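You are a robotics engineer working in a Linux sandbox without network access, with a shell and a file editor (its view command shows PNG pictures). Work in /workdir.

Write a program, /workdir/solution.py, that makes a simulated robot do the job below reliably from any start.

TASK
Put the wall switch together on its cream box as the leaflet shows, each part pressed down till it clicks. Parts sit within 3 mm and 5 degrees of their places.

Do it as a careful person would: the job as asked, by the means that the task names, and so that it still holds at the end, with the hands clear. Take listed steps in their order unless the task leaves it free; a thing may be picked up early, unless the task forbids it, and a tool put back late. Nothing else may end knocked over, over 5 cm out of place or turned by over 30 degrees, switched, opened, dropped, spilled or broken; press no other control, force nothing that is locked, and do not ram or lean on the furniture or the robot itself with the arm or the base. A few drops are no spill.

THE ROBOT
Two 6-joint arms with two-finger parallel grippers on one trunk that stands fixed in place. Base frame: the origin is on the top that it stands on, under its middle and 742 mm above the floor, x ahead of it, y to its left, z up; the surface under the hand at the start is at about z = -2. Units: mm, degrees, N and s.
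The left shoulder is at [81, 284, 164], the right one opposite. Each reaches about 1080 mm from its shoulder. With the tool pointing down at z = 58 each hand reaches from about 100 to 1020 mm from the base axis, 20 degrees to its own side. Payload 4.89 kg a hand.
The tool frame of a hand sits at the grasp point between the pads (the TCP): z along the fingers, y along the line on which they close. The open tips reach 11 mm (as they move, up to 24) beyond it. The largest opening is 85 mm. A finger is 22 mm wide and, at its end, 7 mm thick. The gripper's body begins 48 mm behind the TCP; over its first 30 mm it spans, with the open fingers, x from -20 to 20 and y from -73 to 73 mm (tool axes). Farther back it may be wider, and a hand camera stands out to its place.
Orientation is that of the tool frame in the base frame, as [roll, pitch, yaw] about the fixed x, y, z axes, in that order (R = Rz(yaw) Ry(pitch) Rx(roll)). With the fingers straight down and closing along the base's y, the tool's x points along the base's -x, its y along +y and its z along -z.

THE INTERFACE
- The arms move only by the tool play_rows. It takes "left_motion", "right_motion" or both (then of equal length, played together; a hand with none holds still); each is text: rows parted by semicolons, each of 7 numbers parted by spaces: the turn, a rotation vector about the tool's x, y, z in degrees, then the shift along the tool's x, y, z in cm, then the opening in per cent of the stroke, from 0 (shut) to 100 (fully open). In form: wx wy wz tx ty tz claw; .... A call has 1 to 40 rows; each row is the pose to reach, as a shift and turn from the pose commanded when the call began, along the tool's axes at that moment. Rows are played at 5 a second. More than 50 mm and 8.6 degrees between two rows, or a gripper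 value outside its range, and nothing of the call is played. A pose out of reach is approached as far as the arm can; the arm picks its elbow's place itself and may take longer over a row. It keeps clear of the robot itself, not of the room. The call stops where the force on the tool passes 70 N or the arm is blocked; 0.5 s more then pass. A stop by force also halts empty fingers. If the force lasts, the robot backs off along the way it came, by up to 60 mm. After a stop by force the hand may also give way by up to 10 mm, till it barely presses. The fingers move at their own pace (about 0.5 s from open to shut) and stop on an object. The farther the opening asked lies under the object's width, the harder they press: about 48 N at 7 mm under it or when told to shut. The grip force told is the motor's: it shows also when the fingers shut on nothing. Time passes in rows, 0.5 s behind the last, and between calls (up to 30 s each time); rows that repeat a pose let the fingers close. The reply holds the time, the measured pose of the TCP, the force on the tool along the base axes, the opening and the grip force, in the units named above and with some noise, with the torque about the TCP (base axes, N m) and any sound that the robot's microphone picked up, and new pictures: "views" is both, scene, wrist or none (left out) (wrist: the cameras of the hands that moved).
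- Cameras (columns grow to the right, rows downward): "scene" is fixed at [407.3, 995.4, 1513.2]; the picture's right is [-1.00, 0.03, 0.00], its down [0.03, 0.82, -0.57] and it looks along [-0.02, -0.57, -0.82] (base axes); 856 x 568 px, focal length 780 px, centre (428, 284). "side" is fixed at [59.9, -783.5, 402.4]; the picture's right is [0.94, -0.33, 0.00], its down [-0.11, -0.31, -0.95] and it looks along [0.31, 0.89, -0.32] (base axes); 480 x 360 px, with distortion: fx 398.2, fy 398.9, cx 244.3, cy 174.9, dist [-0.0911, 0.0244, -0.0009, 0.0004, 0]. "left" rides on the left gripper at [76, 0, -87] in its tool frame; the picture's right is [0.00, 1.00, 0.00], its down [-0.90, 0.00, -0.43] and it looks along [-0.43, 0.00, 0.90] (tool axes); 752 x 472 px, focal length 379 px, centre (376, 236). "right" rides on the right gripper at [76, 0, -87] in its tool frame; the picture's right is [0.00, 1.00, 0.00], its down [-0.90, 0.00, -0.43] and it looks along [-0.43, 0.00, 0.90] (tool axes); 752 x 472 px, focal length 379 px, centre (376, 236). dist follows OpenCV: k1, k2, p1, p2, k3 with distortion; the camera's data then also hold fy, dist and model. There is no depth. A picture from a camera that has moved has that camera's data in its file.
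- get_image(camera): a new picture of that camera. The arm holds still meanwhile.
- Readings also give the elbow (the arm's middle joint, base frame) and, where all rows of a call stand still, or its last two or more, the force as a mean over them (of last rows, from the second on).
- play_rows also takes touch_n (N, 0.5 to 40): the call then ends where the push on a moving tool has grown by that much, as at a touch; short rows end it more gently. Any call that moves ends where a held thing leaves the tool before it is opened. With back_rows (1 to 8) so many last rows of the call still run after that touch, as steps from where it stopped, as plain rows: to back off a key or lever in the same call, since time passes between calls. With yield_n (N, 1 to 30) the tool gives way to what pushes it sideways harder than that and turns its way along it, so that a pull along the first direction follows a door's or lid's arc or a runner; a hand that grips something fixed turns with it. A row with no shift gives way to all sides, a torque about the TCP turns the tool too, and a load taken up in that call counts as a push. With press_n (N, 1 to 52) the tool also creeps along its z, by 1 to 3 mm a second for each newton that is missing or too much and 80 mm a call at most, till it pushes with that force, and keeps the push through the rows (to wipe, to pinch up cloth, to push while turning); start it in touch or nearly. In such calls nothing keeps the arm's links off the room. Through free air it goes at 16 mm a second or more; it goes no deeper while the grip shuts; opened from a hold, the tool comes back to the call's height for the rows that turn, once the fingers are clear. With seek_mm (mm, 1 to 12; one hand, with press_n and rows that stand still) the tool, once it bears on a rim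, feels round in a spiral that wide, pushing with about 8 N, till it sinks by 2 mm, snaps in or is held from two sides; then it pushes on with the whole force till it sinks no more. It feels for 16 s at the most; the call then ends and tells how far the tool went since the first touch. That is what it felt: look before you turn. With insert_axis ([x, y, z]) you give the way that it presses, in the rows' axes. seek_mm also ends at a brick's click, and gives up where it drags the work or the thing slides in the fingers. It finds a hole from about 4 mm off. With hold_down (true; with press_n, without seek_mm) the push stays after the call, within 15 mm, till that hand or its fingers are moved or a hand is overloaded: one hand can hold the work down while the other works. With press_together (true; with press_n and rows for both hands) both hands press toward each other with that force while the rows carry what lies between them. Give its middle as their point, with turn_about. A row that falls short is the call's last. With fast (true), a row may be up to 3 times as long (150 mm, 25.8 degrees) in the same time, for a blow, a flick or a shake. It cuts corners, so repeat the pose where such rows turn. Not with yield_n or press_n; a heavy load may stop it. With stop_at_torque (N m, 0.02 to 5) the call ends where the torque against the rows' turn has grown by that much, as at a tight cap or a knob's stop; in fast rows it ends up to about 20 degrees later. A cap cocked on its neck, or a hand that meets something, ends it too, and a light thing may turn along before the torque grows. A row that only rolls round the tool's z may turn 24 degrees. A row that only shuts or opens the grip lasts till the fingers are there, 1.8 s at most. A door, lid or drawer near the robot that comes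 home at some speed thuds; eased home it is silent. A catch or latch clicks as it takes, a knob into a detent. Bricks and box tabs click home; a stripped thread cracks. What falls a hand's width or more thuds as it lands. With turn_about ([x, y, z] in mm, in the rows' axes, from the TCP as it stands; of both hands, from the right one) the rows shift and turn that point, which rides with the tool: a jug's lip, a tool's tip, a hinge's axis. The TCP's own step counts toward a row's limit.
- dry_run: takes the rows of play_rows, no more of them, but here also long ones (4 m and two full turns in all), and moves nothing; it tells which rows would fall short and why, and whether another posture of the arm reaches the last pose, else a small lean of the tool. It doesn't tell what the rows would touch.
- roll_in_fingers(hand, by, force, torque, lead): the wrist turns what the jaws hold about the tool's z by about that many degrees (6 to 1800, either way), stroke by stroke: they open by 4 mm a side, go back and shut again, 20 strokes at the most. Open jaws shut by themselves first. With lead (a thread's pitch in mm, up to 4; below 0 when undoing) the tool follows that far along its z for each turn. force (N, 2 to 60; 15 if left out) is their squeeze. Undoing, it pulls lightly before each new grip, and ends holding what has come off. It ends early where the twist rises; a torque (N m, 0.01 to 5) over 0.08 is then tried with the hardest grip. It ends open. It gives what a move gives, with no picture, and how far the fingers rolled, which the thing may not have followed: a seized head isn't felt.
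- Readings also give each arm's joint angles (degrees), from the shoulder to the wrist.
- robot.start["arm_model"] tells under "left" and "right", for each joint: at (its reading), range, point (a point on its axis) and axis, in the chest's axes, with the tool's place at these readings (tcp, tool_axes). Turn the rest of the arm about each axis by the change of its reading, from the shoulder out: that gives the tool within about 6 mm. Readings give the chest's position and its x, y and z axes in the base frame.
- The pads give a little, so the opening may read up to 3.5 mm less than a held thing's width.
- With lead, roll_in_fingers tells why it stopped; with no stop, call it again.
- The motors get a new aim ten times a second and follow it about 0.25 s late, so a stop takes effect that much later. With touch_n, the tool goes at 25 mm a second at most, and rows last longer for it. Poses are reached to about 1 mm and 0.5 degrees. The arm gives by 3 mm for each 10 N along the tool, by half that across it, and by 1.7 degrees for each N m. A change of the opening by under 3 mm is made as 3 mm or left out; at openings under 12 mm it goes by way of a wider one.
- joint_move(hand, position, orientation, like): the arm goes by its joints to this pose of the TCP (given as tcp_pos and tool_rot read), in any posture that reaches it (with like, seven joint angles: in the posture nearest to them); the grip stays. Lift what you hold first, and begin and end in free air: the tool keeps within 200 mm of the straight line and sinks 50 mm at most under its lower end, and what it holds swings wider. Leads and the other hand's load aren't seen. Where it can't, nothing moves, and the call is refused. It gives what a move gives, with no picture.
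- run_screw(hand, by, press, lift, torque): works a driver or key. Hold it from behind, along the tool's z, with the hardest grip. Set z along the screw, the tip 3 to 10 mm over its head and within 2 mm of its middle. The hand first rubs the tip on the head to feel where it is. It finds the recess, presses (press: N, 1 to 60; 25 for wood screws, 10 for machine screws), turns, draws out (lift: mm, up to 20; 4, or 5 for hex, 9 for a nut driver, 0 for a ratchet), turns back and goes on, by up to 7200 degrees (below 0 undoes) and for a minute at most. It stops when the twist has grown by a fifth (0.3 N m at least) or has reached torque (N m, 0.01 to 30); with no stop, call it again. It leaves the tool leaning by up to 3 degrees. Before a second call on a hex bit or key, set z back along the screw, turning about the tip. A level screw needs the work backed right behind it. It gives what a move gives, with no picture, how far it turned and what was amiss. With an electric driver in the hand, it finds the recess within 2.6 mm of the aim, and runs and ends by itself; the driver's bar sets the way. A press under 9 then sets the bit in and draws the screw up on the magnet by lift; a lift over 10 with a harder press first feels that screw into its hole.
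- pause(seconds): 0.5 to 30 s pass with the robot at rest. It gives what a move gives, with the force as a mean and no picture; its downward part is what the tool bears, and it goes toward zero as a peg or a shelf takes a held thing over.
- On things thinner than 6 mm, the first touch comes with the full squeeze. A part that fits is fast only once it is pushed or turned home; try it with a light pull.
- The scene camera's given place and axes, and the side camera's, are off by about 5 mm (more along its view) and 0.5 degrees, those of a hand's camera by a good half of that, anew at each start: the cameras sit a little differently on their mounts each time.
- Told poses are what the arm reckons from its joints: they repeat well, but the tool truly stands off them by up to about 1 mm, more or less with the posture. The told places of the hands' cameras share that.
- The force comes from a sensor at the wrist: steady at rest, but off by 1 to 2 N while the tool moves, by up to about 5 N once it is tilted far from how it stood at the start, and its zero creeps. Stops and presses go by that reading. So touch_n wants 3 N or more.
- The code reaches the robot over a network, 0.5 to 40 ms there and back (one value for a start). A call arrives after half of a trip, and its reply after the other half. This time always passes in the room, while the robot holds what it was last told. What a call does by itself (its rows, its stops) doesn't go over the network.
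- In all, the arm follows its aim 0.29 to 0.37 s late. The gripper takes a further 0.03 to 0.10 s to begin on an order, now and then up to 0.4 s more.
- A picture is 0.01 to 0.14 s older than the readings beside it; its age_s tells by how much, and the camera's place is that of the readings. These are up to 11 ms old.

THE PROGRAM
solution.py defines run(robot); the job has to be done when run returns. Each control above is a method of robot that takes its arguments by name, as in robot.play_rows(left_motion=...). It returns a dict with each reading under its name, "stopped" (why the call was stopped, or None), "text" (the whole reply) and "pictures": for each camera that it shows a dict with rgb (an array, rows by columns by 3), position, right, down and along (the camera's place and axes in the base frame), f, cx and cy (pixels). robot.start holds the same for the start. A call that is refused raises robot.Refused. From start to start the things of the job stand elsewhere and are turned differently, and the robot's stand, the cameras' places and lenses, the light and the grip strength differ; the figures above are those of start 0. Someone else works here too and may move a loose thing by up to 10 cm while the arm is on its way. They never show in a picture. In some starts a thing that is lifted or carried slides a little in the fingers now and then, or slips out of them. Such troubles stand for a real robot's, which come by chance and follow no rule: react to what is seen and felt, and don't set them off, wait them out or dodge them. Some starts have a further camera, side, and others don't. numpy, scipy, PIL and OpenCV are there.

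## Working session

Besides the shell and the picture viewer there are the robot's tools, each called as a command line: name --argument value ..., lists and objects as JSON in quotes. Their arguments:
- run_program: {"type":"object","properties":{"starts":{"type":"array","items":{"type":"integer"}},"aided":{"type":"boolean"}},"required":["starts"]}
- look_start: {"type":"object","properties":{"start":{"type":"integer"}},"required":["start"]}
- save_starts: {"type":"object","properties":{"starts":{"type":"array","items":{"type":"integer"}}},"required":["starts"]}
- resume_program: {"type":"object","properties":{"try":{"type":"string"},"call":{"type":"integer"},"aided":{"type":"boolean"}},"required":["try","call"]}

Start 0 reads:
clock: 0.0
left_tcp_pos: [569.5, 362.0, 258.7]
left_tool_rot: [180.0, 0.0, -180.0]
left_ft_force: [0.0, 0.0, 0.0]
left_moment: [0.0, 0.0, 0.0]
left_gripper_width: 85.2
left_grasp_force: 0.0
left_joint angles: [-8.7, 1.8, 0.0, 101.2, 103.0, 90.0, -8.6]
left_elbow: [74.0, 415.1, 589.2]
right_tcp_pos: [638.6, -168.4, 257.2]
right_tool_rot: [180.0, 0.0, -179.9]
right_ft_force: [0.0, 0.0, 0.0]
right_moment: [0.0, 0.0, 0.0]
right_gripper_width: 85.2
right_grasp_force: 0.0
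right_joint angles: [11.2, 17.9, 0.0, 82.3, 100.2, 90.0, 11.2]
right_elbow: [186.9, -388.0, 569.1]
chest position: [-0.1, 0.0, 164.0]
chest axes: [[1.0, 0.0002, 0.0], [-0.0002, 1.0, 0.0], [0.0, 0.0, 1.0]]
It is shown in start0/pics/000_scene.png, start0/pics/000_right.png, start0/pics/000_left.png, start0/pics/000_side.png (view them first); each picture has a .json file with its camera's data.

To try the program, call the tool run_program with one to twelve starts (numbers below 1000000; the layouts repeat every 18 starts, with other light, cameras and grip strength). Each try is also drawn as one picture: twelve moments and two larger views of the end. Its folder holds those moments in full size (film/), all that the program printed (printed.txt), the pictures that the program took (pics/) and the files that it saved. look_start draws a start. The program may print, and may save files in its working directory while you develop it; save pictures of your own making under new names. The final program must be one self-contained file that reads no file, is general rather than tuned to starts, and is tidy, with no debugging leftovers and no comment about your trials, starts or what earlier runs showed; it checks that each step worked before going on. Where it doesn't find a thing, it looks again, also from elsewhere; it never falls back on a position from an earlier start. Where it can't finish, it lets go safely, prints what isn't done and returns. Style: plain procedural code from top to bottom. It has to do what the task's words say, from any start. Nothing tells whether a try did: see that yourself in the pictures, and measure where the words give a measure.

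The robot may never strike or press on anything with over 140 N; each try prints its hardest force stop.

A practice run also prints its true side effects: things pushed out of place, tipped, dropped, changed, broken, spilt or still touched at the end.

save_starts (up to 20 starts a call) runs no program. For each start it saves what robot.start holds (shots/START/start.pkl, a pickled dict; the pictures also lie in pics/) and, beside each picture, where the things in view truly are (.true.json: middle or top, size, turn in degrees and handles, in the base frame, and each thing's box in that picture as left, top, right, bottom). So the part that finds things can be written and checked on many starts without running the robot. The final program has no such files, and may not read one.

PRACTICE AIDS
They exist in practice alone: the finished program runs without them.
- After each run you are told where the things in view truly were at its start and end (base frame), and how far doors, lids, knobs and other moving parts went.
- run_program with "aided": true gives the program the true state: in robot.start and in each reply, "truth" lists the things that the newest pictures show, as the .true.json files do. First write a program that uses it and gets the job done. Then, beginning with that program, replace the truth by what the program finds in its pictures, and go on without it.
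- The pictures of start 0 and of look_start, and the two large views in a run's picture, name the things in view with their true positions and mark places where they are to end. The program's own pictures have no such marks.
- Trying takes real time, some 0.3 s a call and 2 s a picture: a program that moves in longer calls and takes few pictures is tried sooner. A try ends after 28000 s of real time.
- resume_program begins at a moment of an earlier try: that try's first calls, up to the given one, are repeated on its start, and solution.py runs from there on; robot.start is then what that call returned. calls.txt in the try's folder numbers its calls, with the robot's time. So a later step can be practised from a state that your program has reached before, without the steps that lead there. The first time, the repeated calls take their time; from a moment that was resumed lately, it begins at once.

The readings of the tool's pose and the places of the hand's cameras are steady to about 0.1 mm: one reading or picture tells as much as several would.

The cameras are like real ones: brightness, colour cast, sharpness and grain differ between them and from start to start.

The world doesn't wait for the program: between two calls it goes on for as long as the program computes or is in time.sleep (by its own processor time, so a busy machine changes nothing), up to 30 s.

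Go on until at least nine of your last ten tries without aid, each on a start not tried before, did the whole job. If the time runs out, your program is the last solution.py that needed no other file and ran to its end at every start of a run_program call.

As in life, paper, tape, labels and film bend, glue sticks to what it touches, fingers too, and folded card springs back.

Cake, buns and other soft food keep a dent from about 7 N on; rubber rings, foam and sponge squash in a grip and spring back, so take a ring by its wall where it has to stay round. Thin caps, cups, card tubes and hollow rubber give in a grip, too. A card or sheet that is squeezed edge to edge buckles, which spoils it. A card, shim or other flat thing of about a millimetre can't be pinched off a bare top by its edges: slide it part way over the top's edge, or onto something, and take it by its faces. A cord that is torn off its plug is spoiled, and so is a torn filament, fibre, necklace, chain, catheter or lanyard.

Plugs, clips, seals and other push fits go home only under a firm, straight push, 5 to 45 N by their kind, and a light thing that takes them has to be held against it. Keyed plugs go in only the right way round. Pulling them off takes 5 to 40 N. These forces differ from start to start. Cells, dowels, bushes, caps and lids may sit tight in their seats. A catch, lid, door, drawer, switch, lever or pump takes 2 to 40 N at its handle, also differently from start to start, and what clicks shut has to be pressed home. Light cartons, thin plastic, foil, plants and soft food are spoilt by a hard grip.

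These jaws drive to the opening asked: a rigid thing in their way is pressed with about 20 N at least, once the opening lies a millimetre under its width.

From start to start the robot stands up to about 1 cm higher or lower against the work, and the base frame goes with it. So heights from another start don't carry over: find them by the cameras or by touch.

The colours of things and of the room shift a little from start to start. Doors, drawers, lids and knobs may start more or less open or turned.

```bash
cd /workdir; ls -laR . | head -50; cat start0/pics/*.json; nproc; free -g; python3 -c "import cv2, scipy, numpy; print(cv2.__version__, scipy.__version__, numpy.__version__)"; pip list 2>/dev/null
```

```text
.:
total 16
drwxr-xr-x  4 agent agent 4096 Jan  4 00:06 .
drwxr-xr-x 22 root  root  4096 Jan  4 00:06 ..
drwxr-xr-x  2 agent agent 4096 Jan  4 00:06 pics
drwxr-xr-x  3 agent agent 4096 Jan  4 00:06 start0

./pics:
total 8
drwxr-xr-x 2 agent agent 4096 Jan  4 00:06 .
drwxr-xr-x 4 agent agent 4096 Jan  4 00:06 ..

./start0:
total 12
drwxr-xr-x 3 agent agent 4096 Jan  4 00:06 .
drwxr-xr-x 4 agent agent 4096 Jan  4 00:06 ..
drwxr-xr-x 2 agent agent 4096 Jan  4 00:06 pics

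./start0/pics:
total 1596
drwxr-xr-x 2 agent agent   4096 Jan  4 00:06 .
drwxr-xr-x 3 agent agent   4096 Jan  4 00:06 ..
-rw-r--r-- 1 agent agent    194 Jan  1  1970 000_left.json
-rw-r--r-- 1 agent agent 416173 Jan  1  1970 000_left.png
-rw-r--r-- 1 agent agent    194 Jan  1  1970 000_right.json
-rw-r--r-- 1 agent agent 326274 Jan  1  1970 000_right.png
-rw-r--r-- 1 agent agent    196 Jan  1  1970 000_scene.json
-rw-r--r-- 1 agent agent 631813 Jan  1  1970 000_scene.png
-rw-r--r-- 1 agent agent    271 Jan  1  1970 000_side.json
-rw-r--r-- 1 agent agent 228303 Jan  1  1970 000_side.png
{"position": [493.8, 361.3, 345.1], "right": [0.0007, 1.0, -0.0007], "down": [0.9028, -0.0003, 0.4301], "along": [0.4301, -0.0009, -0.9028], "f": 378.8, "cx": 376.0, "cy": 236.0, "age_s": 0.088}{"position": [561.7, -169.9, 344.6], "right": [0.0001, 1.0, -0.0013], "down": [0.9025, 0.0004, 0.4305], "along": [0.4305, -0.0012, -0.9025], "f": 378.8, "cx": 376.0, "cy": 236.0, "age_s": 0.091}{"position": [407.3, 995.4, 1513.2], "right": [-0.9995, 0.0331, 0.0], "down": [0.0273, 0.8234, -0.5667], "along": [-0.0188, -0.5664, -0.8239], "f": 780.3, "cx": 428.0, "cy": 284.0, "age_s": 0.108}{"position": [59.9, -783.5, 402.4], "right": [0.9447, -0.328, 0.0], "down": [-0.106, -0.3054, -0.9463], "along": [0.3104, 0.894, -0.3233], "f": 398.2, "cx": 244.3, "cy": 174.9, "fy": 398.9, "dist": [-0.0911, 0.0244, -0.0009, 0.0004, 0], "model": "radial", "age_s": 0.099}2
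               total        used        free      shared  buff/cache   available
Mem:               3           0           3           0           0           3
Swap:              0           0           0
4.12.0 1.16.1 2.3.5
```

View /workdir/start0/pics/000_scene.png

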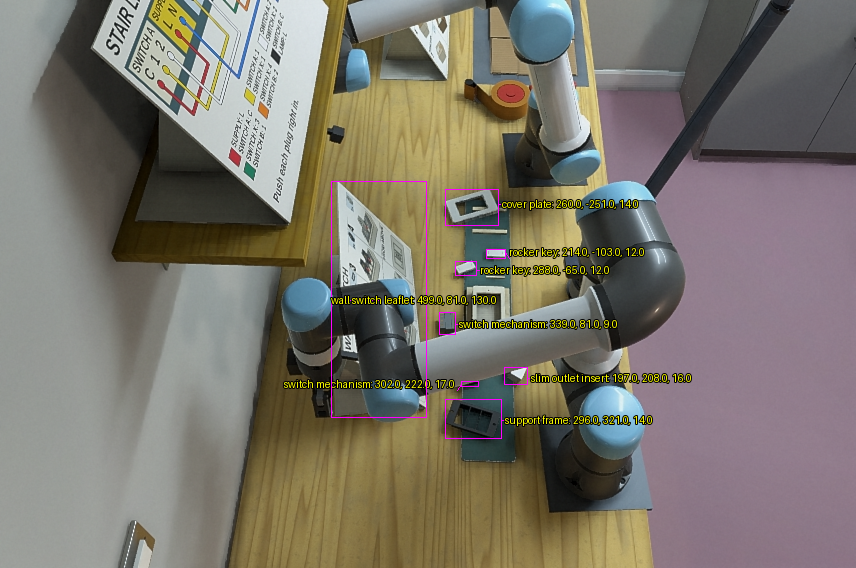

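View /workdir/start0/pics/000_right.png

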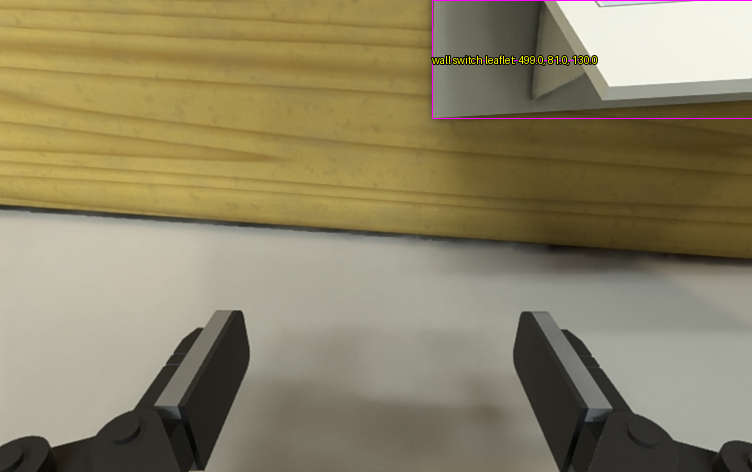

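View /workdir/start0/pics/000_left.png

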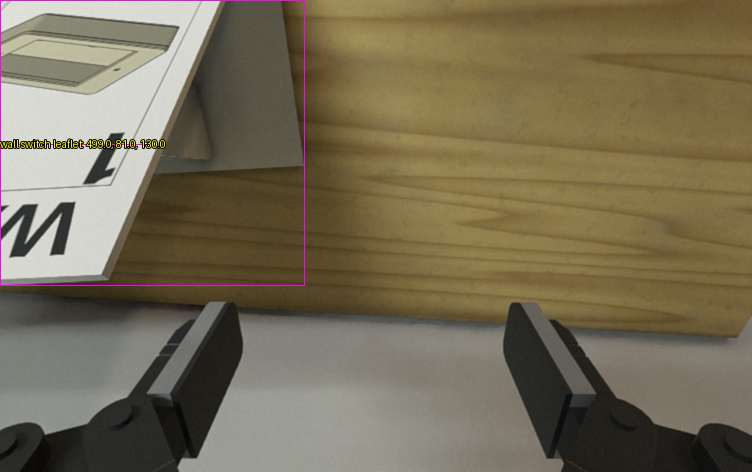

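View /workdir/start0/pics/000_side.png

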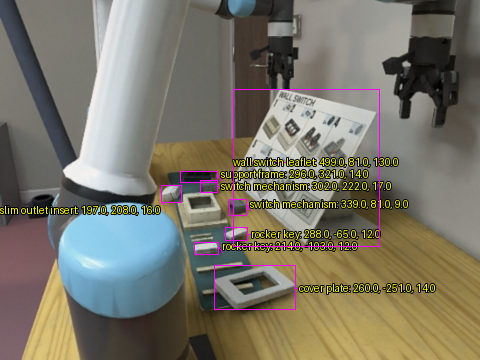

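save_starts --starts '[0,1,2,3,4,5,6,7,8,9,10,11,12,13,14,15,16,17]'

```text
shots/0: start.pkl, pics/000_scene.true.json, pics/000_right.true.json, pics/000_left.true.json, pics/000_side.true.json
shots/1: start.pkl, pics/000_scene.true.json, pics/000_right.true.json, pics/000_left.true.json, pics/000_side.true.json
shots/2: start.pkl, pics/000_scene.true.json, pics/000_right.true.json, pics/000_left.true.json, pics/000_side.true.json
shots/3: start.pkl, pics/000_scene.true.json, pics/000_right.true.json, pics/000_left.true.json, pics/000_side.true.json
shots/4: start.pkl, pics/000_scene.true.json, pics/000_right.true.json, pics/000_left.true.json, pics/000_side.true.json
shots/5: start.pkl, pics/000_scene.true.json, pics/000_right.true.json, pics/000_left.true.json, pics/000_side.true.json
shots/6: start.pkl, pics/000_scene.true.json, pics/000_right.true.json, pics/000_left.true.json, pics/000_side.true.json
shots/7: start.pkl, pics/000_scene.true.json, pics/000_right.true.json, pics/000_left.true.json, pics/000_side.true.json
shots/8: start.pkl, pics/000_scene.true.json, pics/000_right.true.json, pics/000_left.true.json, pics/000_side.true.json
shots/9: start.pkl, pics/000_scene.true.json, pics/000_right.true.json, pics/000_left.true.json, pics/000_side.true.json
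shots/10: start.pkl, pics/000_scene.true.json, pics/000_right.true.json, pics/000_left.true.json, pics/000_side.true.json
shots/11: start.pkl, pics/000_scene.true.json, pics/000_right.true.json, pics/000_left.true.json, pics/000_side.true.json
shots/12: start.pkl, pics/000_scene.true.json, pics/000_right.true.json, pics/000_left.true.json, pics/000_side.true.json
shots/13: start.pkl, pics/000_scene.true.json, pics/000_right.true.json, pics/000_left.true.json, pics/000_side.true.json
shots/14: start.pkl, pics/000_scene.true.json, pics/000_right.true.json, pics/000_left.true.json, pics/000_side.true.json
shots/15: start.pkl, pics/000_scene.true.json, pics/000_right.true.json, pics/000_left.true.json, pics/000_side.true.json
shots/16: start.pkl, pics/000_scene.true.json, pics/000_right.true.json, pics/000_left.true.json, pics/000_side.true.json
shots/17: start.pkl, pics/000_scene.true.json, pics/000_right.true.json, pics/000_left.true.json, pics/000_side.true.json
```

```bash
cd /workdir; ls shots/0 shots/0/pics; cat shots/0/pics/000_scene.true.json; echo; python3 -c "
import pickle
d=pickle.load(open('shots/0/start.pkl','rb'))
for k,v in d.items():
    if k!='pictures': print(k, ':', v)
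for k,v in d['pictures'].items(): print(k, {a:(b if a!='rgb' else b.shape) for a,b in v.items()})
"
```

```text
shots/0:
pics
start.pkl

shots/0/pics:
000_left.json
000_left.png
000_left.true.json
000_right.json
000_right.png
000_right.true.json
000_scene.json
000_scene.png
000_scene.true.json
000_side.json
000_side.png
000_side.true.json
{"time_s": 0.0, "things": [{"name": "support frame", "centre": [296.0, 321.0, 14.0], "size": [104.0, 58.0, 16.0], "yaw": -21.0, "tilt": 0, "foot_top_z": [6.0, 22.0], "box": [445, 399, 501, 438]}, {"name": "switch mechanism", "centre": [339.0, 81.0, 9.0], "size": [22.0, 45.0, 32.0], "yaw": 1.0, "tilt": 90, "foot_top_z": [-2.0, 20.0], "box": [439, 312, 455, 334]}, {"name": "switch mechanism", "centre": [302.0, 222.0, 17.0], "size": [22.0, 45.0, 32.0], "yaw": -75.0, "tilt": 90, "foot_top_z": [6.0, 28.0], "box": [461, 381, 478, 386]}, {"name": "slim outlet insert", "centre": [197.0, 208.0, 16.0], "size": [22.0, 45.0, 39.0], "yaw": 176.0, "tilt": 106, "foot_top_z": [-2.0, 35.0], "box": [504, 367, 527, 384]}, {"name": "rocker key", "centre": [288.0, -65.0, 12.0], "size": [22.0, 45.0, 13.0], "yaw": 112.0, "tilt": 0, "foot_top_z": [6.0, 19.0], "box": [455, 261, 476, 275]}, {"name": "rocker key", "centre": [214.0, -103.0, 12.0], "size": [22.0, 45.0, 13.0], "yaw": -94.0, "tilt": 0, "foot_top_z": [6.0, 19.0], "box": [486, 249, 505, 258]}, {"name": "cover plate", "centre": [260.0, -251.0, 14.0], "size": [118.0, 74.0, 13.0], "yaw": 14.0, "tilt": 6, "foot_top_z": [1.0, 27.0], "box": [445, 189, 498, 225]}, {"name": "wall switch leaflet", "centre": [499.0, 81.0, 130.0], "size": [420.0, 193.0, 265.0], "yaw": -87.0, "tilt": 0, "foot_top_z": [-2.0, 263.0], "box": [331, 181, 426, 417]}]}
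stopped : None
text : clock: 0.0
left_tcp_pos: [569.5, 362.0, 258.7]
left_tool_rot: [180.0, 0.0, -180.0]
left_ft_force: [0.0, 0.0, 0.0]
left_moment: [0.0, 0.0, 0.0]
left_gripper_width: 85.2
left_grasp_force: 0.0
left_joint angles: [-8.7, 1.8, 0.0, 101.2, 103.0, 90.0, -8.6]
left_elbow: [74.0, 415.1, 589.2]
right_tcp_pos: [638.6, -168.4, 257.2]
right_tool_rot: [180.0, 0.0, -179.9]
right_ft_force: [0.0, 0.0, 0.0]
right_moment: [0.0, 0.0, 0.0]
right_gripper_width: 85.2
right_grasp_force: 0.0
right_joint angles: [11.2, 17.9, 0.0, 82.3, 100.2, 90.0, 11.2]
right_elbow: [186.9, -388.0, 569.1]
chest position: [-0.1, 0.0, 164.0]
chest axes: [[1.0, 0.0002, 0.0], [-0.0002, 1.0, 0.0], [0.0, 0.0, 1.0]]
clock : 0.0
left_tcp_pos : [569.5, 362.0, 258.7]
left_tool_rot : [180.0, 0.0, -180.0]
left_ft_force : [0.0, 0.0, 0.0]
left_moment : [0.0, 0.0, 0.0]
left_gripper_width : 85.2
left_grasp_force : 0.0
left_joint angles : [-8.7, 1.8, 0.0, 101.2, 103.0, 90.0, -8.6]
left_elbow : [74.0, 415.1, 589.2]
right_tcp_pos : [638.6, -168.4, 257.2]
right_tool_rot : [180.0, 0.0, -179.9]
right_ft_force : [0.0, 0.0, 0.0]
right_moment : [0.0, 0.0, 0.0]
right_gripper_width : 85.2
right_grasp_force : 0.0
right_joint angles : [11.2, 17.9, 0.0, 82.3, 100.2, 90.0, 11.2]
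right_elbow : [186.9, -388.0, 569.1]
chest position : [-0.1, 0.0, 164.0]
chest axes : [[1.0, 0.0002, 0.0], [-0.0002, 1.0, 0.0], [0.0, 0.0, 1.0]]
arm_model : {'left': {'at': [-8.65, 1.75, 0.0, 101.23, 102.99, 90.0, -8.63], 'range': [[-170.0, 170.0], [-95.0, 112.0], [0.0, 0.0], [2.0, 164.0], [-66.0, 273.0], [-170.0, 170.0], [-175.0, 175.0]], 'point': [[60.0, 420.0, 0.0], [80.8, 283.6, 0.0], [80.8, 283.6, 0.0], [73.9, 415.0, 424.8], [451.5, 472.5, 336.8], [470.6, 346.9, 336.8], [569.5, 362.0, 236.8]], 'axis': [[0.0, 0.0, -1.0], [-0.1504, 0.9886, 0.0], [0.0, 0.0, 0.0], [-0.1504, 0.9886, 0.0], [0.1504, -0.9886, 0.0], [0.9886, 0.1504, 0.0002], [-0.0001, -0.0001, 1.0]], 'slides': [False, False, False, False, False, False, False], 'tcp': [569.5, 362.0, 94.7], 'tool_axes': [[-1.0, -0.0004, -0.0001], [-0.0004, 1.0, 0.0001], [0.0001, 0.0001, -1.0]]}, 'right': {'at': [11.23, 17.88, 0.0, 82.29, 100.19, 90.02, 11.18], 'range': [[-170.0, 170.0], [-95.0, 112.0], [0.0, 0.0], [2.0, 164.0], [-66.0, 273.0], [-170.0, 170.0], [-175.0, 175.0]], 'point': [[60.0, -420.0, 0.0], [33.1, -284.6, 0.0], [33.1, -284.6, 0.0], [186.6, -387.7, 404.5], [565.1, -312.6, 335.3], [540.3, -188.0, 335.3], [638.5, -168.5, 235.3]], 'axis': [[0.0, 0.0, 1.0], [-0.1948, 0.9808, 0.0], [0.0, 0.0, 0.0], [-0.1948, 0.9808, 0.0], [0.1948, -0.9808, 0.0], [-0.9808, -0.1948, -0.0003], [0.0003, -0.0004, -1.0]], 'slides': [False, False, False, False, False, False, False], 'tcp': [638.5, -168.6, 93.3], 'tool_axes': [[-1.0, -0.001, -0.0003], [-0.001, 1.0, -0.0004], [0.0003, -0.0004, -1.0]]}}
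scene {'position': array([ 407.3,  995.4, 1513.2]), 'right': array([-0.9995,  0.0331,  0.    ]), 'down': array([ 0.0273,  0.8234, -0.5667]), 'along': array([-0.0188, -0.5664, -0.8239]), 'f': 780.3, 'cx': 428.0, 'cy': 284.0, 'age_s': 0.108, 'rgb': (568, 856, 3)}
right {'position': array([ 561.7, -169.9,  344.6]), 'right': array([ 1.0e-04,  1.0e+00, -1.3e-03]), 'down': array([9.025e-01, 4.000e-04, 4.305e-01]), 'along': array([ 0.4305, -0.0012, -0.9025]), 'f': 378.8, 'cx': 376.0, 'cy': 236.0, 'age_s': 0.091, 'rgb': (472, 752, 3)}
left {'position': array([493.8, 361.3, 345.1]), 'right': array([ 7.e-04,  1.e+00, -7.e-04]), 'down': array([ 9.028e-01, -3.000e-04,  4.301e-01]), 'along': array([ 4.301e-01, -9.000e-04, -9.028e-01]), 'f': 378.8, 'cx': 376.0, 'cy': 236.0, 'age_s': 0.088, 'rgb': (472, 752, 3)}
side {'position': array([  59.9, -783.5,  402.4]), 'right': array([ 0.9447, -0.328 ,  0.    ]), 'down': array([-0.106 , -0.3054, -0.9463]), 'along': array([ 0.3104,  0.894 , -0.3233]), 'f': 398.2, 'cx': 244.3, 'cy': 174.9, 'fy': 398.9, 'dist': array([-0.0911,  0.0244, -0.0009,  0.0004,  0.    ]), 'model': 'radial', 'age_s': 0.099, 'rgb': (360, 480, 3)}
```

```bash
cd /workdir; python3 -c "
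import json
for s in range(18):
    seen={}
    for c in ['scene','side','left','right']:
        d=json.load(open(f'shots/{s}/pics/000_{c}.true.json'))
        L=d if isinstance(d,list) else d.get('things',d)
        for t in L:
            t=dict(t); t.pop('box',None); t.pop('box_px',None)
            seen[json.dumps({k:v for k,v in t.items() if 'box' not in k})]=1
    print('---',s)
    for k in seen: print(k)
" | head -150
```

```text
--- 0
{"name": "support frame", "centre": [296.0, 321.0, 14.0], "size": [104.0, 58.0, 16.0], "yaw": -21.0, "tilt": 0, "foot_top_z": [6.0, 22.0]}
{"name": "switch mechanism", "centre": [339.0, 81.0, 9.0], "size": [22.0, 45.0, 32.0], "yaw": 1.0, "tilt": 90, "foot_top_z": [-2.0, 20.0]}
{"name": "switch mechanism", "centre": [302.0, 222.0, 17.0], "size": [22.0, 45.0, 32.0], "yaw": -75.0, "tilt": 90, "foot_top_z": [6.0, 28.0]}
{"name": "slim outlet insert", "centre": [197.0, 208.0, 16.0], "size": [22.0, 45.0, 39.0], "yaw": 176.0, "tilt": 106, "foot_top_z": [-2.0, 35.0]}
{"name": "rocker key", "centre": [288.0, -65.0, 12.0], "size": [22.0, 45.0, 13.0], "yaw": 112.0, "tilt": 0, "foot_top_z": [6.0, 19.0]}
{"name": "rocker key", "centre": [214.0, -103.0, 12.0], "size": [22.0, 45.0, 13.0], "yaw": -94.0, "tilt": 0, "foot_top_z": [6.0, 19.0]}
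{"name": "cover plate", "centre": [260.0, -251.0, 14.0], "size": [118.0, 74.0, 13.0], "yaw": 14.0, "tilt": 6, "foot_top_z": [1.0, 27.0]}
{"name": "wall switch leaflet", "centre": [499.0, 81.0, 130.0], "size": [420.0, 193.0, 265.0], "yaw": -87.0, "tilt": 0, "foot_top_z": [-2.0, 263.0]}
--- 1
{"name": "support frame", "centre": [212.0, 291.0, 10.0], "size": [104.0, 58.0, 16.0], "yaw": -57.0, "tilt": 0, "foot_top_z": [2.0, 18.0]}
{"name": "switch mechanism", "centre": [227.0, 71.0, 13.0], "size": [22.0, 45.0, 32.0], "yaw": -99.0, "tilt": 90, "foot_top_z": [2.0, 24.0]}
{"name": "switch mechanism", "centre": [273.0, 170.0, 9.0], "size": [22.0, 45.0, 32.0], "yaw": 17.0, "tilt": 106, "foot_top_z": [-6.0, 24.0]}
{"name": "slim outlet insert", "centre": [172.0, 60.0, 13.0], "size": [22.0, 45.0, 39.0], "yaw": 136.0, "tilt": 90, "foot_top_z": [2.0, 24.0]}
{"name": "rocker key", "centre": [227.0, -389.0, 5.0], "size": [22.0, 45.0, 13.0], "yaw": 43.0, "tilt": 23, "foot_top_z": [-10.0, 20.0]}
{"name": "rocker key", "centre": [285.0, -145.0, 9.0], "size": [22.0, 45.0, 13.0], "yaw": 103.0, "tilt": 0, "foot_top_z": [2.0, 15.0]}
{"name": "cover plate", "centre": [334.0, -315.0, 8.0], "size": [118.0, 74.0, 13.0], "yaw": 12.0, "tilt": 8, "foot_top_z": [-6.0, 22.0]}
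{"name": "wall switch leaflet", "centre": [470.0, 43.0, 127.0], "size": [420.0, 193.0, 265.0], "yaw": -94.0, "tilt": 0, "foot_top_z": [-6.0, 259.0]}
--- 2
{"name": "support frame", "centre": [158.0, 223.0, 12.0], "size": [104.0, 58.0, 16.0], "yaw": -72.0, "tilt": 0, "foot_top_z": [4.0, 20.0]}
{"name": "switch mechanism", "centre": [246.0, 152.0, 11.0], "size": [22.0, 45.0, 32.0], "yaw": 5.0, "tilt": 70, "foot_top_z": [-5.0, 27.0]}
{"name": "switch mechanism", "centre": [235.0, 87.0, 15.0], "size": [22.0, 45.0, 32.0], "yaw": -88.0, "tilt": 90, "foot_top_z": [4.0, 26.0]}
{"name": "slim outlet insert", "centre": [160.0, 123.0, 15.0], "size": [22.0, 45.0, 39.0], "yaw": 155.0, "tilt": 90, "foot_top_z": [4.0, 26.0]}
{"name": "rocker key", "centre": [277.0, -196.0, 11.0], "size": [22.0, 45.0, 13.0], "yaw": 65.0, "tilt": 0, "foot_top_z": [4.0, 17.0]}
{"name": "rocker key", "centre": [297.0, -251.0, 11.0], "size": [22.0, 45.0, 13.0], "yaw": -117.0, "tilt": 0, "foot_top_z": [4.0, 17.0]}
{"name": "cover plate", "centre": [292.0, -367.0, 17.0], "size": [118.0, 74.0, 13.0], "yaw": -83.0, "tilt": 3, "foot_top_z": [7.0, 27.0]}
{"name": "wall switch leaflet", "centre": [444.0, -91.0, 129.0], "size": [420.0, 193.0, 265.0], "yaw": -80.0, "tilt": 0, "foot_top_z": [-4.0, 262.0]}
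--- 3
{"name": "support frame", "centre": [246.0, 349.0, 15.0], "size": [104.0, 58.0, 16.0], "yaw": -100.0, "tilt": 0, "foot_top_z": [7.0, 23.0]}
{"name": "switch mechanism", "centre": [310.0, 338.0, 18.0], "size": [22.0, 45.0, 32.0], "yaw": 58.0, "tilt": 90, "foot_top_z": [7.0, 29.0]}
{"name": "switch mechanism", "centre": [308.0, 276.0, 15.0], "size": [22.0, 45.0, 32.0], "yaw": -10.0, "tilt": 109, "foot_top_z": [-1.0, 31.0]}
{"name": "slim outlet insert", "centre": [238.0, -62.0, 18.0], "size": [22.0, 45.0, 39.0], "yaw": -28.0, "tilt": 90, "foot_top_z": [7.0, 29.0]}
{"name": "rocker key", "centre": [188.0, 215.0, 14.0], "size": [22.0, 45.0, 13.0], "yaw": 27.0, "tilt": 0, "foot_top_z": [7.0, 20.0]}
{"name": "rocker key", "centre": [276.0, 191.0, 14.0], "size": [22.0, 45.0, 13.0], "yaw": -68.0, "tilt": 0, "foot_top_z": [7.0, 20.0]}
{"name": "cover plate", "centre": [146.0, -254.0, 16.0], "size": [118.0, 74.0, 13.0], "yaw": 170.0, "tilt": 13, "foot_top_z": [0.0, 32.0]}
{"name": "wall switch leaflet", "centre": [439.0, -36.0, 132.0], "size": [420.0, 193.0, 265.0], "yaw": -98.0, "tilt": 0, "foot_top_z": [-1.0, 265.0]}
{"name": "surface box", "centre": [209.0, 69.0, 25.0], "size": [116.0, 72.0, 36.0], "yaw": -100.0, "tilt": 0, "foot_top_z": [7.0, 43.0]}
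{"name": "wall switch board", "centre": [209.0, 69.0, 8.0], "size": [690.0, 110.0, 18.0], "yaw": -100.0, "tilt": 0, "foot_top_z": [-1.0, 17.0]}
--- 4
{"name": "support frame", "centre": [308.0, 334.0, 3.0], "size": [104.0, 58.0, 16.0], "yaw": 167.0, "tilt": 10, "foot_top_z": [-10.0, 17.0]}
{"name": "switch mechanism", "centre": [210.0, 307.0, 10.0], "size": [22.0, 45.0, 32.0], "yaw": 179.0, "tilt": 90, "foot_top_z": [-1.0, 21.0]}
{"name": "switch mechanism", "centre": [307.0, 122.0, 6.0], "size": [22.0, 45.0, 32.0], "yaw": -5.0, "tilt": 83, "foot_top_z": [-11.0, 23.0]}
{"name": "slim outlet insert", "centre": [309.0, 7.0, 2.0], "size": [22.0, 45.0, 39.0], "yaw": -21.0, "tilt": 90, "foot_top_z": [-9.0, 13.0]}
{"name": "rocker key", "centre": [247.0, -114.0, 5.0], "size": [22.0, 45.0, 13.0], "yaw": 19.0, "tilt": 0, "foot_top_z": [-1.0, 12.0]}
{"name": "rocker key", "centre": [249.0, 127.0, 5.0], "size": [22.0, 45.0, 13.0], "yaw": 12.0, "tilt": 0, "foot_top_z": [-1.0, 12.0]}
{"name": "cover plate", "centre": [187.0, -315.0, 9.0], "size": [118.0, 74.0, 13.0], "yaw": 174.0, "tilt": 0, "foot_top_z": [3.0, 16.0]}
{"name": "wall switch leaflet", "centre": [461.0, -67.0, 123.0], "size": [420.0, 193.0, 265.0], "yaw": -89.0, "tilt": 0, "foot_top_z": [-9.0, 256.0]}
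{"name": "surface box", "centre": [222.0, -4.0, 17.0], "size": [116.0, 72.0, 36.0], "yaw": -95.0, "tilt": 0, "foot_top_z": [-1.0, 35.0]}
{"name": "wall switch board", "centre": [222.0, -4.0, 0.0], "size": [690.0, 110.0, 18.0], "yaw": -95.0, "tilt": 0, "foot_top_z": [-9.0, 9.0]}
--- 5
{"name": "support frame", "centre": [230.0, 364.0, 4.0], "size": [104.0, 58.0, 16.0], "yaw": -175.0, "tilt": 6, "foot_top_z": [-7.0, 16.0]}
{"name": "switch mechanism", "centre": [169.0, 131.0, 9.0], "size": [22.0, 45.0, 32.0], "yaw": 18.0, "tilt": 90, "foot_top_z": [-2.0, 20.0]}
{"name": "switch mechanism", "centre": [287.0, 151.0, 6.0], "size": [22.0, 45.0, 32.0], "yaw": 0.0, "tilt": 83, "foot_top_z": [-11.0, 22.0]}
{"name": "slim outlet insert", "centre": [185.0, 273.0, 9.0], "size": [22.0, 45.0, 39.0], "yaw": 59.0, "tilt": 90, "foot_top_z": [-2.0, 20.0]}
{"name": "rocker key", "centre": [284.0, -194.0, -3.0], "size": [22.0, 45.0, 13.0], "yaw": -178.0, "tilt": 0, "foot_top_z": [-10.0, 3.0]}
{"name": "rocker key", "centre": [261.0, -119.0, 5.0], "size": [22.0, 45.0, 13.0], "yaw": 123.0, "tilt": 0, "foot_top_z": [-2.0, 11.0]}
{"name": "cover plate", "centre": [264.0, -289.0, 5.0], "size": [118.0, 74.0, 13.0], "yaw": -164.0, "tilt": 7, "foot_top_z": [-10.0, 19.0]}
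{"name": "wall switch leaflet", "centre": [463.0, 36.0, 123.0], "size": [420.0, 193.0, 265.0], "yaw": -91.0, "tilt": 0, "foot_top_z": [-10.0, 256.0]}
--- 6
{"name": "support frame", "centre": [270.0, 323.0, 6.0], "size": [104.0, 58.0, 16.0], "yaw": 60.0, "tilt": 9, "foot_top_z": [-11.0, 23.0]}
{"name": "switch mechanism", "centre": [308.0, 212.0, 7.0], "size": [22.0, 45.0, 32.0], "yaw": 1.0, "tilt": 82, "foot_top_z": [-11.0, 24.0]}
{"name": "switch mechanism", "centre": [174.0, 241.0, 8.0], "size": [22.0, 45.0, 32.0], "yaw": -179.0, "tilt": 82, "foot_top_z": [-11.0, 26.0]}
{"name": "slim outlet insert", "centre": [313.0, 58.0, 6.0], "size": [22.0, 45.0, 39.0], "yaw": 1.0, "tilt": 76, "foot_top_z": [-10.0, 23.0]}
{"name": "rocker key", "centre": [238.0, -173.0, 6.0], "size": [22.0, 45.0, 13.0], "yaw": 67.0, "tilt": 0, "foot_top_z": [-1.0, 12.0]}
{"name": "rocker key", "centre": [317.0, -163.0, -2.0], "size": [22.0, 45.0, 13.0], "yaw": 0.0, "tilt": 0, "foot_top_z": [-9.0, 4.0]}
{"name": "cover plate", "centre": [297.0, -351.0, 7.0], "size": [118.0, 74.0, 13.0], "yaw": 40.0, "tilt": 10, "foot_top_z": [-9.0, 22.0]}
{"name": "wall switch leaflet", "centre": [476.0, 9.0, 124.0], "size": [420.0, 193.0, 265.0], "yaw": -89.0, "tilt": 0, "foot_top_z": [-9.0, 256.0]}
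--- 7
{"name": "support frame", "centre": [280.0, 218.0, 13.0], "size": [104.0, 58.0, 16.0], "yaw": -43.0, "tilt": 8, "foot_top_z": [-3.0, 29.0]}
{"name": "switch mechanism", "centre": [263.0, 118.0, 17.0], "size": [22.0, 45.0, 32.0], "yaw": 66.0, "tilt": 90, "foot_top_z": [6.0, 28.0]}
{"name": "switch mechanism", "centre": [181.0, 108.0, 17.0], "size": [22.0, 45.0, 32.0], "yaw": 116.0, "tilt": 90, "foot_top_z": [6.0, 28.0]}
{"name": "slim outlet insert", "centre": [178.0, 271.0, 17.0], "size": [22.0, 45.0, 39.0], "yaw": 55.0, "tilt": 90, "foot_top_z": [6.0, 28.0]}
{"name": "rocker key", "centre": [208.0, -201.0, 13.0], "size": [22.0, 45.0, 13.0], "yaw": 77.0, "tilt": 0, "foot_top_z": [6.0, 19.0]}
{"name": "rocker key", "centre": [289.0, -288.0, 7.0], "size": [22.0, 45.0, 13.0], "yaw": 36.0, "tilt": 41, "foot_top_z": [-5.0, 19.0]}
{"name": "cover plate", "centre": [234.0, -411.0, 14.0], "size": [118.0, 74.0, 13.0], "yaw": -136.0, "tilt": 10, "foot_top_z": [-2.0, 29.0]}
{"name": "wall switch leaflet", "centre": [469.0, -124.0, 131.0], "size": [420.0, 193.0, 265.0], "yaw": -73.0, "tilt": 0, "foot_top_z": [-2.0, 264.0]}
--- 8
{"name": "support frame", "centre": [136.0, 149.0, 16.0], "size": [104.0, 58.0, 16.0], "yaw": -77.0, "tilt": 0, "foot_top_z": [8.0, 24.0]}
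{"name": "switch mechanism", "centre": [208.0, 202.0, 15.0], "size": [22.0, 45.0, 32.0], "yaw": 13.0, "tilt": 78, "foot_top_z": [-2.0, 31.0]}
{"name": "switch mechanism", "centre": [166.0, -34.0, 19.0], "size": [22.0, 45.0, 32.0], "yaw": -159.0, "tilt": 90, "foot_top_z": [8.0, 30.0]}
{"name": "slim outlet insert", "centre": [238.0, 53.0, 16.0], "size": [22.0, 45.0, 39.0], "yaw": 13.0, "tilt": 86, "foot_top_z": [-1.0, 33.0]}
{"name": "rocker key", "centre": [262.0, -206.0, 14.0], "size": [22.0, 45.0, 13.0], "yaw": 83.0, "tilt": 0, "foot_top_z": [8.0, 21.0]}
{"name": "rocker key", "centre": [229.0, -294.0, 14.0], "size": [22.0, 45.0, 13.0], "yaw": -77.0, "tilt": 0, "foot_top_z": [8.0, 21.0]}
{"name": "cover plate", "centre": [257.0, -373.0, 17.0], "size": [118.0, 74.0, 13.0], "yaw": 24.0, "tilt": 4, "foot_top_z": [7.0, 27.0]}
{"name": "wall switch leaflet", "centre": [425.0, -55.0, 132.0], "size": [420.0, 193.0, 265.0], "yaw": -73.0, "tilt": 0, "foot_top_z": [0.0, 265.0]}
{"name": "red tape gun", "centre": [271.0, -830.0, 29.0], "size": [307.0, 125.0, 58.0], "yaw": 23.0, "tilt": 0, "foot_top_z": [0.0, 58.0], "handles": [[191.0, -882.0, 29.0]]}
{"name": "brown carton left top flap", "centre": [356.0, -1009.0, 8.0], "handles": [[385.0, -1002.0, 8.0]], "moves": "turns", "axis": [-0.22, 0.97, -0.03], "pivot": [319.0, -1017.0, 8.0], "now": 0.0, "shut_open": [90.0, 0.0]}
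{"name": "brown carton left wall", "centre": [276.0, -1027.0, 8.0], "moves": "turns", "axis": [-0.98, -0.22, 0.0], "pivot": [292.0, -1100.0, 9.0], "now": 2.0, "shut_open": [90.0, 0.0]}
{"name": "surface box", "centre": [209.0, -125.0, 26.0], "size": [116.0, 72.0, 36.0], "yaw": -77.0, "tilt": 0, "foot_top_z": [8.0, 44.0]}
{"name": "brown carton front top flap", "centre": [367.0, -1042.0, 1.0], "handles": [[397.0, -1036.0, 1.0]], "moves": "turns", "axis": [0.22, -0.98, 0.0], "pivot": [330.0, -1051.0, 1.0], "now": 0.0, "shut_open": [90.0, 0.0]}
{"name": "wall switch board", "centre": [209.0, -125.0, 9.0], "size": [690.0, 110.0, 18.0], "yaw": -77.0, "tilt": 0, "foot_top_z": [0.0, 18.0]}
{"name": "brown carton", "centre": [283.0, -1061.0, 1.0], "size": [220.0, 96.0, 4.0], "yaw": -77.0, "tilt": 0, "foot_top_z": [0.0, 3.0]}
{"name": "brown carton left bottom flap", "centre": [195.0, -1045.0, 8.0], "handles": [[171.0, -1075.0, 9.0]], "moves": "turns", "axis": [0.22, -0.97, 0.03], "pivot": [232.0, -1037.0, 8.0], "now": 0.0, "shut_open": [90.0, 0.0]}
--- 9
{"name": "support frame", "centre": [218.0, 290.0, 6.0], "size": [104.0, 58.0, 16.0], "yaw": -99.0, "tilt": 9, "foot_top_z": [-11.0, 23.0]}
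{"name": "switch mechanism", "centre": [145.0, 241.0, 10.0], "size": [22.0, 45.0, 32.0], "yaw": -19.0, "tilt": 90, "foot_top_z": [-1.0, 21.0]}
{"name": "switch mechanism", "centre": [220.0, 113.0, 10.0], "size": [22.0, 45.0, 32.0], "yaw": -127.0, "tilt": 90, "foot_top_z": [-1.0, 21.0]}
{"name": "slim outlet insert", "centre": [246.0, 36.0, 10.0], "size": [22.0, 45.0, 39.0], "yaw": -180.0, "tilt": 90, "foot_top_z": [-1.0, 21.0]}
{"name": "rocker key", "centre": [235.0, -277.0, 6.0], "size": [22.0, 45.0, 13.0], "yaw": 62.0, "tilt": 0, "foot_top_z": [-1.0, 12.0]}
{"name": "rocker key", "centre": [298.0, -200.0, 6.0], "size": [22.0, 45.0, 13.0], "yaw": 87.0, "tilt": 0, "foot_top_z": [-1.0, 12.0]}
{"name": "cover plate", "centre": [271.0, -395.0, 9.0], "size": [118.0, 74.0, 13.0], "yaw": 31.0, "tilt": 12, "foot_top_z": [-9.0, 27.0]}
{"name": "wall switch leaflet", "centre": [470.0, -28.0, 124.0], "size": [420.0, 193.0, 265.0], "yaw": -90.0, "tilt": 0, "foot_top_z": [-9.0, 256.0]}
--- 10
{"name": "support frame", "centre": [253.0, 219.0, 7.0], "size": [104.0, 58.0, 16.0], "yaw": 79.0, "tilt": 0, "foot_top_z": [-1.0, 15.0]}
{"name": "switch mechanism", "centre": [335.0, 252.0, 7.0], "size": [22.0, 45.0, 32.0], "yaw": -14.0, "tilt": 114, "foot_top_z": [-9.0, 24.0]}
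{"name": "switch mechanism", "centre": [293.0, 122.0, 10.0], "size": [22.0, 45.0, 32.0], "yaw": 27.0, "tilt": 90, "foot_top_z": [-1.0, 21.0]}
{"name": "slim outlet insert", "centre": [208.0, 149.0, 10.0], "size": [22.0, 45.0, 39.0], "yaw": 83.0, "tilt": 90, "foot_top_z": [-1.0, 21.0]}
{"name": "rocker key", "centre": [166.0, -94.0, 5.0], "size": [22.0, 45.0, 13.0], "yaw": -104.0, "tilt": 0, "foot_top_z": [-1.0, 12.0]}
{"name": "rocker key", "centre": [234.0, -169.0, 1.0], "size": [22.0, 45.0, 13.0], "yaw": -129.0, "tilt": 22, "foot_top_z": [-14.0, 17.0]}
{"name": "cover plate", "centre": [140.0, -271.0, 8.0], "size": [118.0, 74.0, 13.0], "yaw": -6.0, "tilt": 4, "foot_top_z": [-1.0, 18.0]}
{"name": "wall switch leaflet", "centre": [454.0, 31.0, 123.0], "size": [420.0, 193.0, 265.0], "yaw": -103.0, "tilt": 0, "foot_top_z": [-9.0, 256.0]}
--- 11
{"name": "support frame", "centre": [268.0, 291.0, 16.0], "size": [104.0, 58.0, 16.0], "yaw": 139.0, "tilt": 0, "foot_top_z": [8.0, 24.0]}
{"name": "switch mechanism", "centre": [272.0, 93.0, 19.0], "size": [22.0, 45.0, 32.0], "yaw": -25.0, "tilt": 90, "foot_top_z": [8.0, 30.0]}
{"name": "switch mechanism", "centre": [203.0, 137.0, 24.0], "size": [22.0, 45.0, 32.0], "yaw": -96.0, "tilt": 0, "foot_top_z": [8.0, 40.0]}
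{"name": "slim outlet insert", "centre": [288.0, 149.0, 17.0], "size": [22.0, 45.0, 39.0], "yaw": -4.0, "tilt": 88, "foot_top_z": [0.0, 33.0]}
{"name": "rocker key", "centre": [247.0, -145.0, 15.0], "size": [22.0, 45.0, 13.0], "yaw": -20.0, "tilt": 0, "foot_top_z": [8.0, 21.0]}
{"name": "rocker key", "centre": [167.0, -147.0, 15.0], "size": [22.0, 45.0, 13.0], "yaw": -170.0, "tilt": 0, "foot_top_z": [8.0, 21.0]}
{"name": "cover plate", "centre": [247.0, -353.0, 15.0], "size": [118.0, 74.0, 13.0], "yaw": -18.0, "tilt": 7, "foot_top_z": [0.0, 29.0]}
{"name": "wall switch leaflet", "centre": [452.0, -42.0, 133.0], "size": [420.0, 193.0, 265.0], "yaw": -90.0, "tilt": 0, "foot_top_z": [0.0, 265.0]}
{"name": "surface box", "centre": [211.0, -11.0, 26.0], "size": [116.0, 72.0, 36.0], "yaw": -94.0, "tilt": 0, "foot_top_z": [8.0, 44.0]}
{"name": "wall switch board", "centre": [211.0, -11.0, 9.0], "size": [690.0, 110.0, 18.0], "yaw": -94.0, "tilt": 0, "foot_top_z": [0.0, 18.0]}
--- 12
{"name": "support frame", "centre": [258.0, 268.0, 11.0], "size": [104.0, 58.0, 16.0], "yaw": -79.0, "tilt": 0, "foot_top_z": [3.0, 19.0]}
{"name": "switch mechanism", "centre": [301.0, 153.0, 12.0], "size": [22.0, 45.0, 32.0], "yaw": -15.0, "tilt": 99, "foot_top_z": [-5.0, 29.0]}
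{"name": "switch mechanism", "centre": [289.0, -183.0, 11.0], "size": [22.0, 45.0, 32.0], "yaw": -3.0, "tilt": 81, "foot_top_z": [-6.0, 29.0]}
{"name": "slim outlet insert", "centre": [210.0, 118.0, 14.0], "size": [22.0, 45.0, 39.0], "yaw": -82.0, "tilt": 90, "foot_top_z": [3.0, 25.0]}
{"name": "rocker key", "centre": [203.0, -161.0, 10.0], "size": [22.0, 45.0, 13.0], "yaw": -93.0, "tilt": 0, "foot_top_z": [3.0, 16.0]}
{"name": "rocker key", "centre": [200.0, -216.0, 10.0], "size": [22.0, 45.0, 13.0], "yaw": -93.0, "tilt": 0, "foot_top_z": [3.0, 16.0]}
{"name": "cover plate", "centre": [234.0, -380.0, 12.0], "size": [118.0, 74.0, 13.0], "yaw": 142.0, "tilt": 8, "foot_top_z": [-5.0, 28.0]}
{"name": "wall switch leaflet", "centre": [459.0, -100.0, 128.0], "size": [420.0, 193.0, 265.0], "yaw": -87.0, "tilt": 0, "foot_top_z": [-5.0, 261.0]}
{"name": "surface box", "centre": [227.0, -47.0, 21.0], "size": [116.0, 72.0, 36.0], "yaw": -93.0, "tilt": 0, "foot_top_z": [3.0, 39.0]}
--- 13
{"name": "support frame", "centre": [350.0, 267.0, 7.0], "size": [104.0, 58.0, 16.0], "yaw": -32.0, "tilt": 11, "foot_top_z": [-11.0, 26.0]}
{"name": "switch mechanism", "centre": [317.0, 91.0, 9.0], "size": [22.0, 45.0, 32.0], "yaw": -12.0, "tilt": 101, "foot_top_z": [-9.0, 26.0]}
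{"name": "switch mechanism", "centre": [223.0, 193.0, 10.0], "size": [22.0, 45.0, 32.0], "yaw": -130.0, "tilt": 90, "foot_top_z": [-1.0, 21.0]}
{"name": "slim outlet insert", "centre": [226.0, 109.0, 10.0], "size": [22.0, 45.0, 39.0], "yaw": -145.0, "tilt": 90, "foot_top_z": [-1.0, 21.0]}
{"name": "rocker key", "centre": [248.0, -146.0, 6.0], "size": [22.0, 45.0, 13.0], "yaw": -171.0, "tilt": 0, "foot_top_z": [-1.0, 12.0]}
{"name": "rocker key", "centre": [181.0, -156.0, 6.0], "size": [22.0, 45.0, 13.0], "yaw": -102.0, "tilt": 0, "foot_top_z": [-1.0, 12.0]}
{"name": "cover plate", "centre": [226.0, -334.0, 6.0], "size": [118.0, 74.0, 13.0], "yaw": 167.0, "tilt": 7, "foot_top_z": [-9.0, 20.0]}
{"name": "wall switch leaflet", "centre": [471.0, -90.0, 124.0], "size": [420.0, 193.0, 265.0], "yaw": -96.0, "tilt": 0, "foot_top_z": [-9.0, 257.0]}
--- 14
{"name": "support frame", "centre": [241.0, 279.0, 12.0], "size": [104.0, 58.0, 16.0], "yaw": 148.0, "tilt": 0, "foot_top_z": [4.0, 20.0]}
{"name": "switch mechanism", "centre": [271.0, 185.0, 15.0], "size": [22.0, 45.0, 32.0], "yaw": 28.0, "tilt": 90, "foot_top_z": [4.0, 26.0]}
{"name": "switch mechanism", "centre": [282.0, -90.0, 13.0], "size": [22.0, 45.0, 32.0], "yaw": 17.0, "tilt": 92, "foot_top_z": [-4.0, 29.0]}
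{"name": "slim outlet insert", "centre": [222.0, 116.0, 15.0], "size": [22.0, 45.0, 39.0], "yaw": -62.0, "tilt": 90, "foot_top_z": [4.0, 26.0]}
{"name": "rocker key", "centre": [263.0, -183.0, 10.0], "size": [22.0, 45.0, 13.0], "yaw": 124.0, "tilt": 0, "foot_top_z": [4.0, 17.0]}
{"name": "rocker key", "centre": [197.0, -167.0, 10.0], "size": [22.0, 45.0, 13.0], "yaw": -91.0, "tilt": 0, "foot_top_z": [4.0, 17.0]}
{"name": "cover plate", "centre": [225.0, -320.0, 15.0], "size": [118.0, 74.0, 13.0], "yaw": -75.0, "tilt": 7, "foot_top_z": [1.0, 29.0]}
{"name": "wall switch leaflet", "centre": [446.0, 11.0, 129.0], "size": [420.0, 193.0, 265.0], "yaw": -86.0, "tilt": 0, "foot_top_z": [-4.0, 261.0]}
```

```bash
cd /workdir; mkdir -p dev; python3 -c "
import cv2, numpy as np
ims=[cv2.imread(f'shots/{s}/pics/000_scene.png') for s in range(6)]
print([i.shape for i in ims])
ims=[cv2.resize(i,(856,568)) for i in ims]
cv2.imwrite('dev/m1.png',np.vstack([np.hstack(ims[i:i+2]) for i in (0,2,4)]))
ims=[cv2.imread(f'shots/{s}/pics/000_side.png') for s in range(12)]
print([i.shape for i in ims])
ims=[cv2.resize(i,(480,360)) for i in ims]
cv2.imwrite('dev/m2.png',np.vstack([np.hstack(ims[i:i+4]) for i in (0,4,8)]))
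"; for s in 0 1 2 3 4 5 6 7; do cat shots/$s/pics/000_scene.json; echo; done;  for s in 0 1 2 3 4 5 6 7; do cat shots/$s/pics/000_left.json; echo; done
```

```text
[(568, 856, 3), (568, 856, 3), (568, 856, 3), (568, 856, 3), (568, 856, 3), (568, 856, 3)]
[(360, 480, 3), (360, 480, 3), (360, 480, 3), (360, 480, 3), (360, 480, 3), (360, 480, 3), (360, 480, 3), (360, 480, 3), (360, 480, 3), (360, 480, 3), (360, 480, 3), (360, 480, 3)]
{"position": [407.3, 995.4, 1513.2], "right": [-0.9995, 0.0331, 0.0], "down": [0.0273, 0.8234, -0.5667], "along": [-0.0188, -0.5664, -0.8239], "f": 780.3, "cx": 428.0, "cy": 284.0, "age_s": 0.108}
{"position": [-100.6, 4.4, 836.6], "right": [0.0739, -0.9973, 0.0], "down": [-0.9178, -0.0681, -0.3911], "along": [0.39, 0.0289, -0.9204], "f": 360.7, "cx": 428.0, "cy": 284.0, "age_s": 0.047}
{"position": [177.7, -837.5, 655.4], "right": [0.9826, -0.186, 0.0], "down": [-0.114, -0.6022, -0.7901], "along": [0.147, 0.7764, -0.6129], "f": 743.7, "cx": 428.0, "cy": 284.0, "age_s": 0.102}
{"position": [637.5, 792.7, 827.4], "right": [-0.7989, 0.6015, 0.0], "down": [0.4343, 0.5768, -0.6919], "along": [-0.4161, -0.5527, -0.722], "f": 569.6, "cx": 428.0, "cy": 284.0, "age_s": 0.065}
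{"position": [-102.1, 8.0, 835.8], "right": [0.1364, -0.9907, 0.0], "down": [-0.9173, -0.1263, -0.3775], "along": [0.374, 0.0515, -0.926], "f": 339.9, "cx": 428.0, "cy": 284.0, "age_s": 0.121}
{"position": [-101.0, 8.0, 836.7], "right": [0.1341, -0.991, 0.0], "down": [-0.9121, -0.1234, -0.3909], "along": [0.3873, 0.0524, -0.9204], "f": 331.2, "cx": 428.0, "cy": 284.0, "age_s": 0.03}
{"position": [424.2, -714.1, 760.6], "right": [0.9869, 0.1616, 0.0], "down": [0.1275, -0.7789, -0.6141], "along": [-0.0992, 0.606, -0.7892], "f": 720.3, "cx": 428.0, "cy": 284.0, "age_s": 0.051}
{"position": [-102.7, -11.0, 835.7], "right": [-0.1882, -0.9821, 0.0], "down": [-0.9099, 0.1744, -0.3764], "along": [0.3697, -0.0709, -0.9265], "f": 359.6, "cx": 428.0, "cy": 284.0, "age_s": 0.02}
{"position": [493.8, 361.3, 345.1], "right": [0.0007, 1.0, -0.0007], "down": [0.9028, -0.0003, 0.4301], "along": [0.4301, -0.0009, -0.9028], "f": 378.8, "cx": 376.0, "cy": 236.0, "age_s": 0.088}
{"position": [473.2, 118.1, 431.2], "right": [-0.0001, 1.0, -0.0007], "down": [0.9043, 0.0003, 0.4267], "along": [0.4267, -0.0005, -0.9043], "f": 378.8, "cx": 376.0, "cy": 236.0, "age_s": 0.047}
{"position": [472.4, 120.1, 359.9], "right": [-0.0007, 1.0, -0.0002], "down": [0.9023, 0.0007, 0.4311], "along": [0.4311, 0.0001, -0.9023], "f": 378.8, "cx": 376.0, "cy": 236.0, "age_s": 0.023}
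{"position": [399.5, 637.1, 364.4], "right": [0.0008, 1.0, -0.0022], "down": [0.9013, 0.0002, 0.4333], "along": [0.4333, -0.0024, -0.9013], "f": 378.8, "cx": 376.0, "cy": 236.0, "age_s": 0.018}
{"position": [586.4, 307.0, 370.7], "right": [-0.0008, 1.0, 0.0002], "down": [0.9028, 0.0007, 0.43], "along": [0.43, 0.0005, -0.9028], "f": 378.8, "cx": 376.0, "cy": 236.0, "age_s": 0.093}
{"position": [446.0, 205.9, 433.2], "right": [-0.0007, 1.0, 0.0004], "down": [0.9027, 0.0004, 0.4303], "along": [0.4303, 0.0006, -0.9027], "f": 378.8, "cx": 376.0, "cy": 236.0, "age_s": 0.041}
{"position": [570.6, 225.6, 387.5], "right": [0.0019, 1.0, 0.0002], "down": [0.9015, -0.0018, 0.4327], "along": [0.4327, -0.0007, -0.9015], "f": 378.8, "cx": 376.0, "cy": 236.0, "age_s": 0.042}
{"position": [485.4, 14.6, 412.9], "right": [-0.0007, 1.0, -0.0], "down": [0.9029, 0.0007, 0.4298], "along": [0.4298, 0.0002, -0.9029], "f": 378.8, "cx": 376.0, "cy": 236.0, "age_s": 0.033}
```

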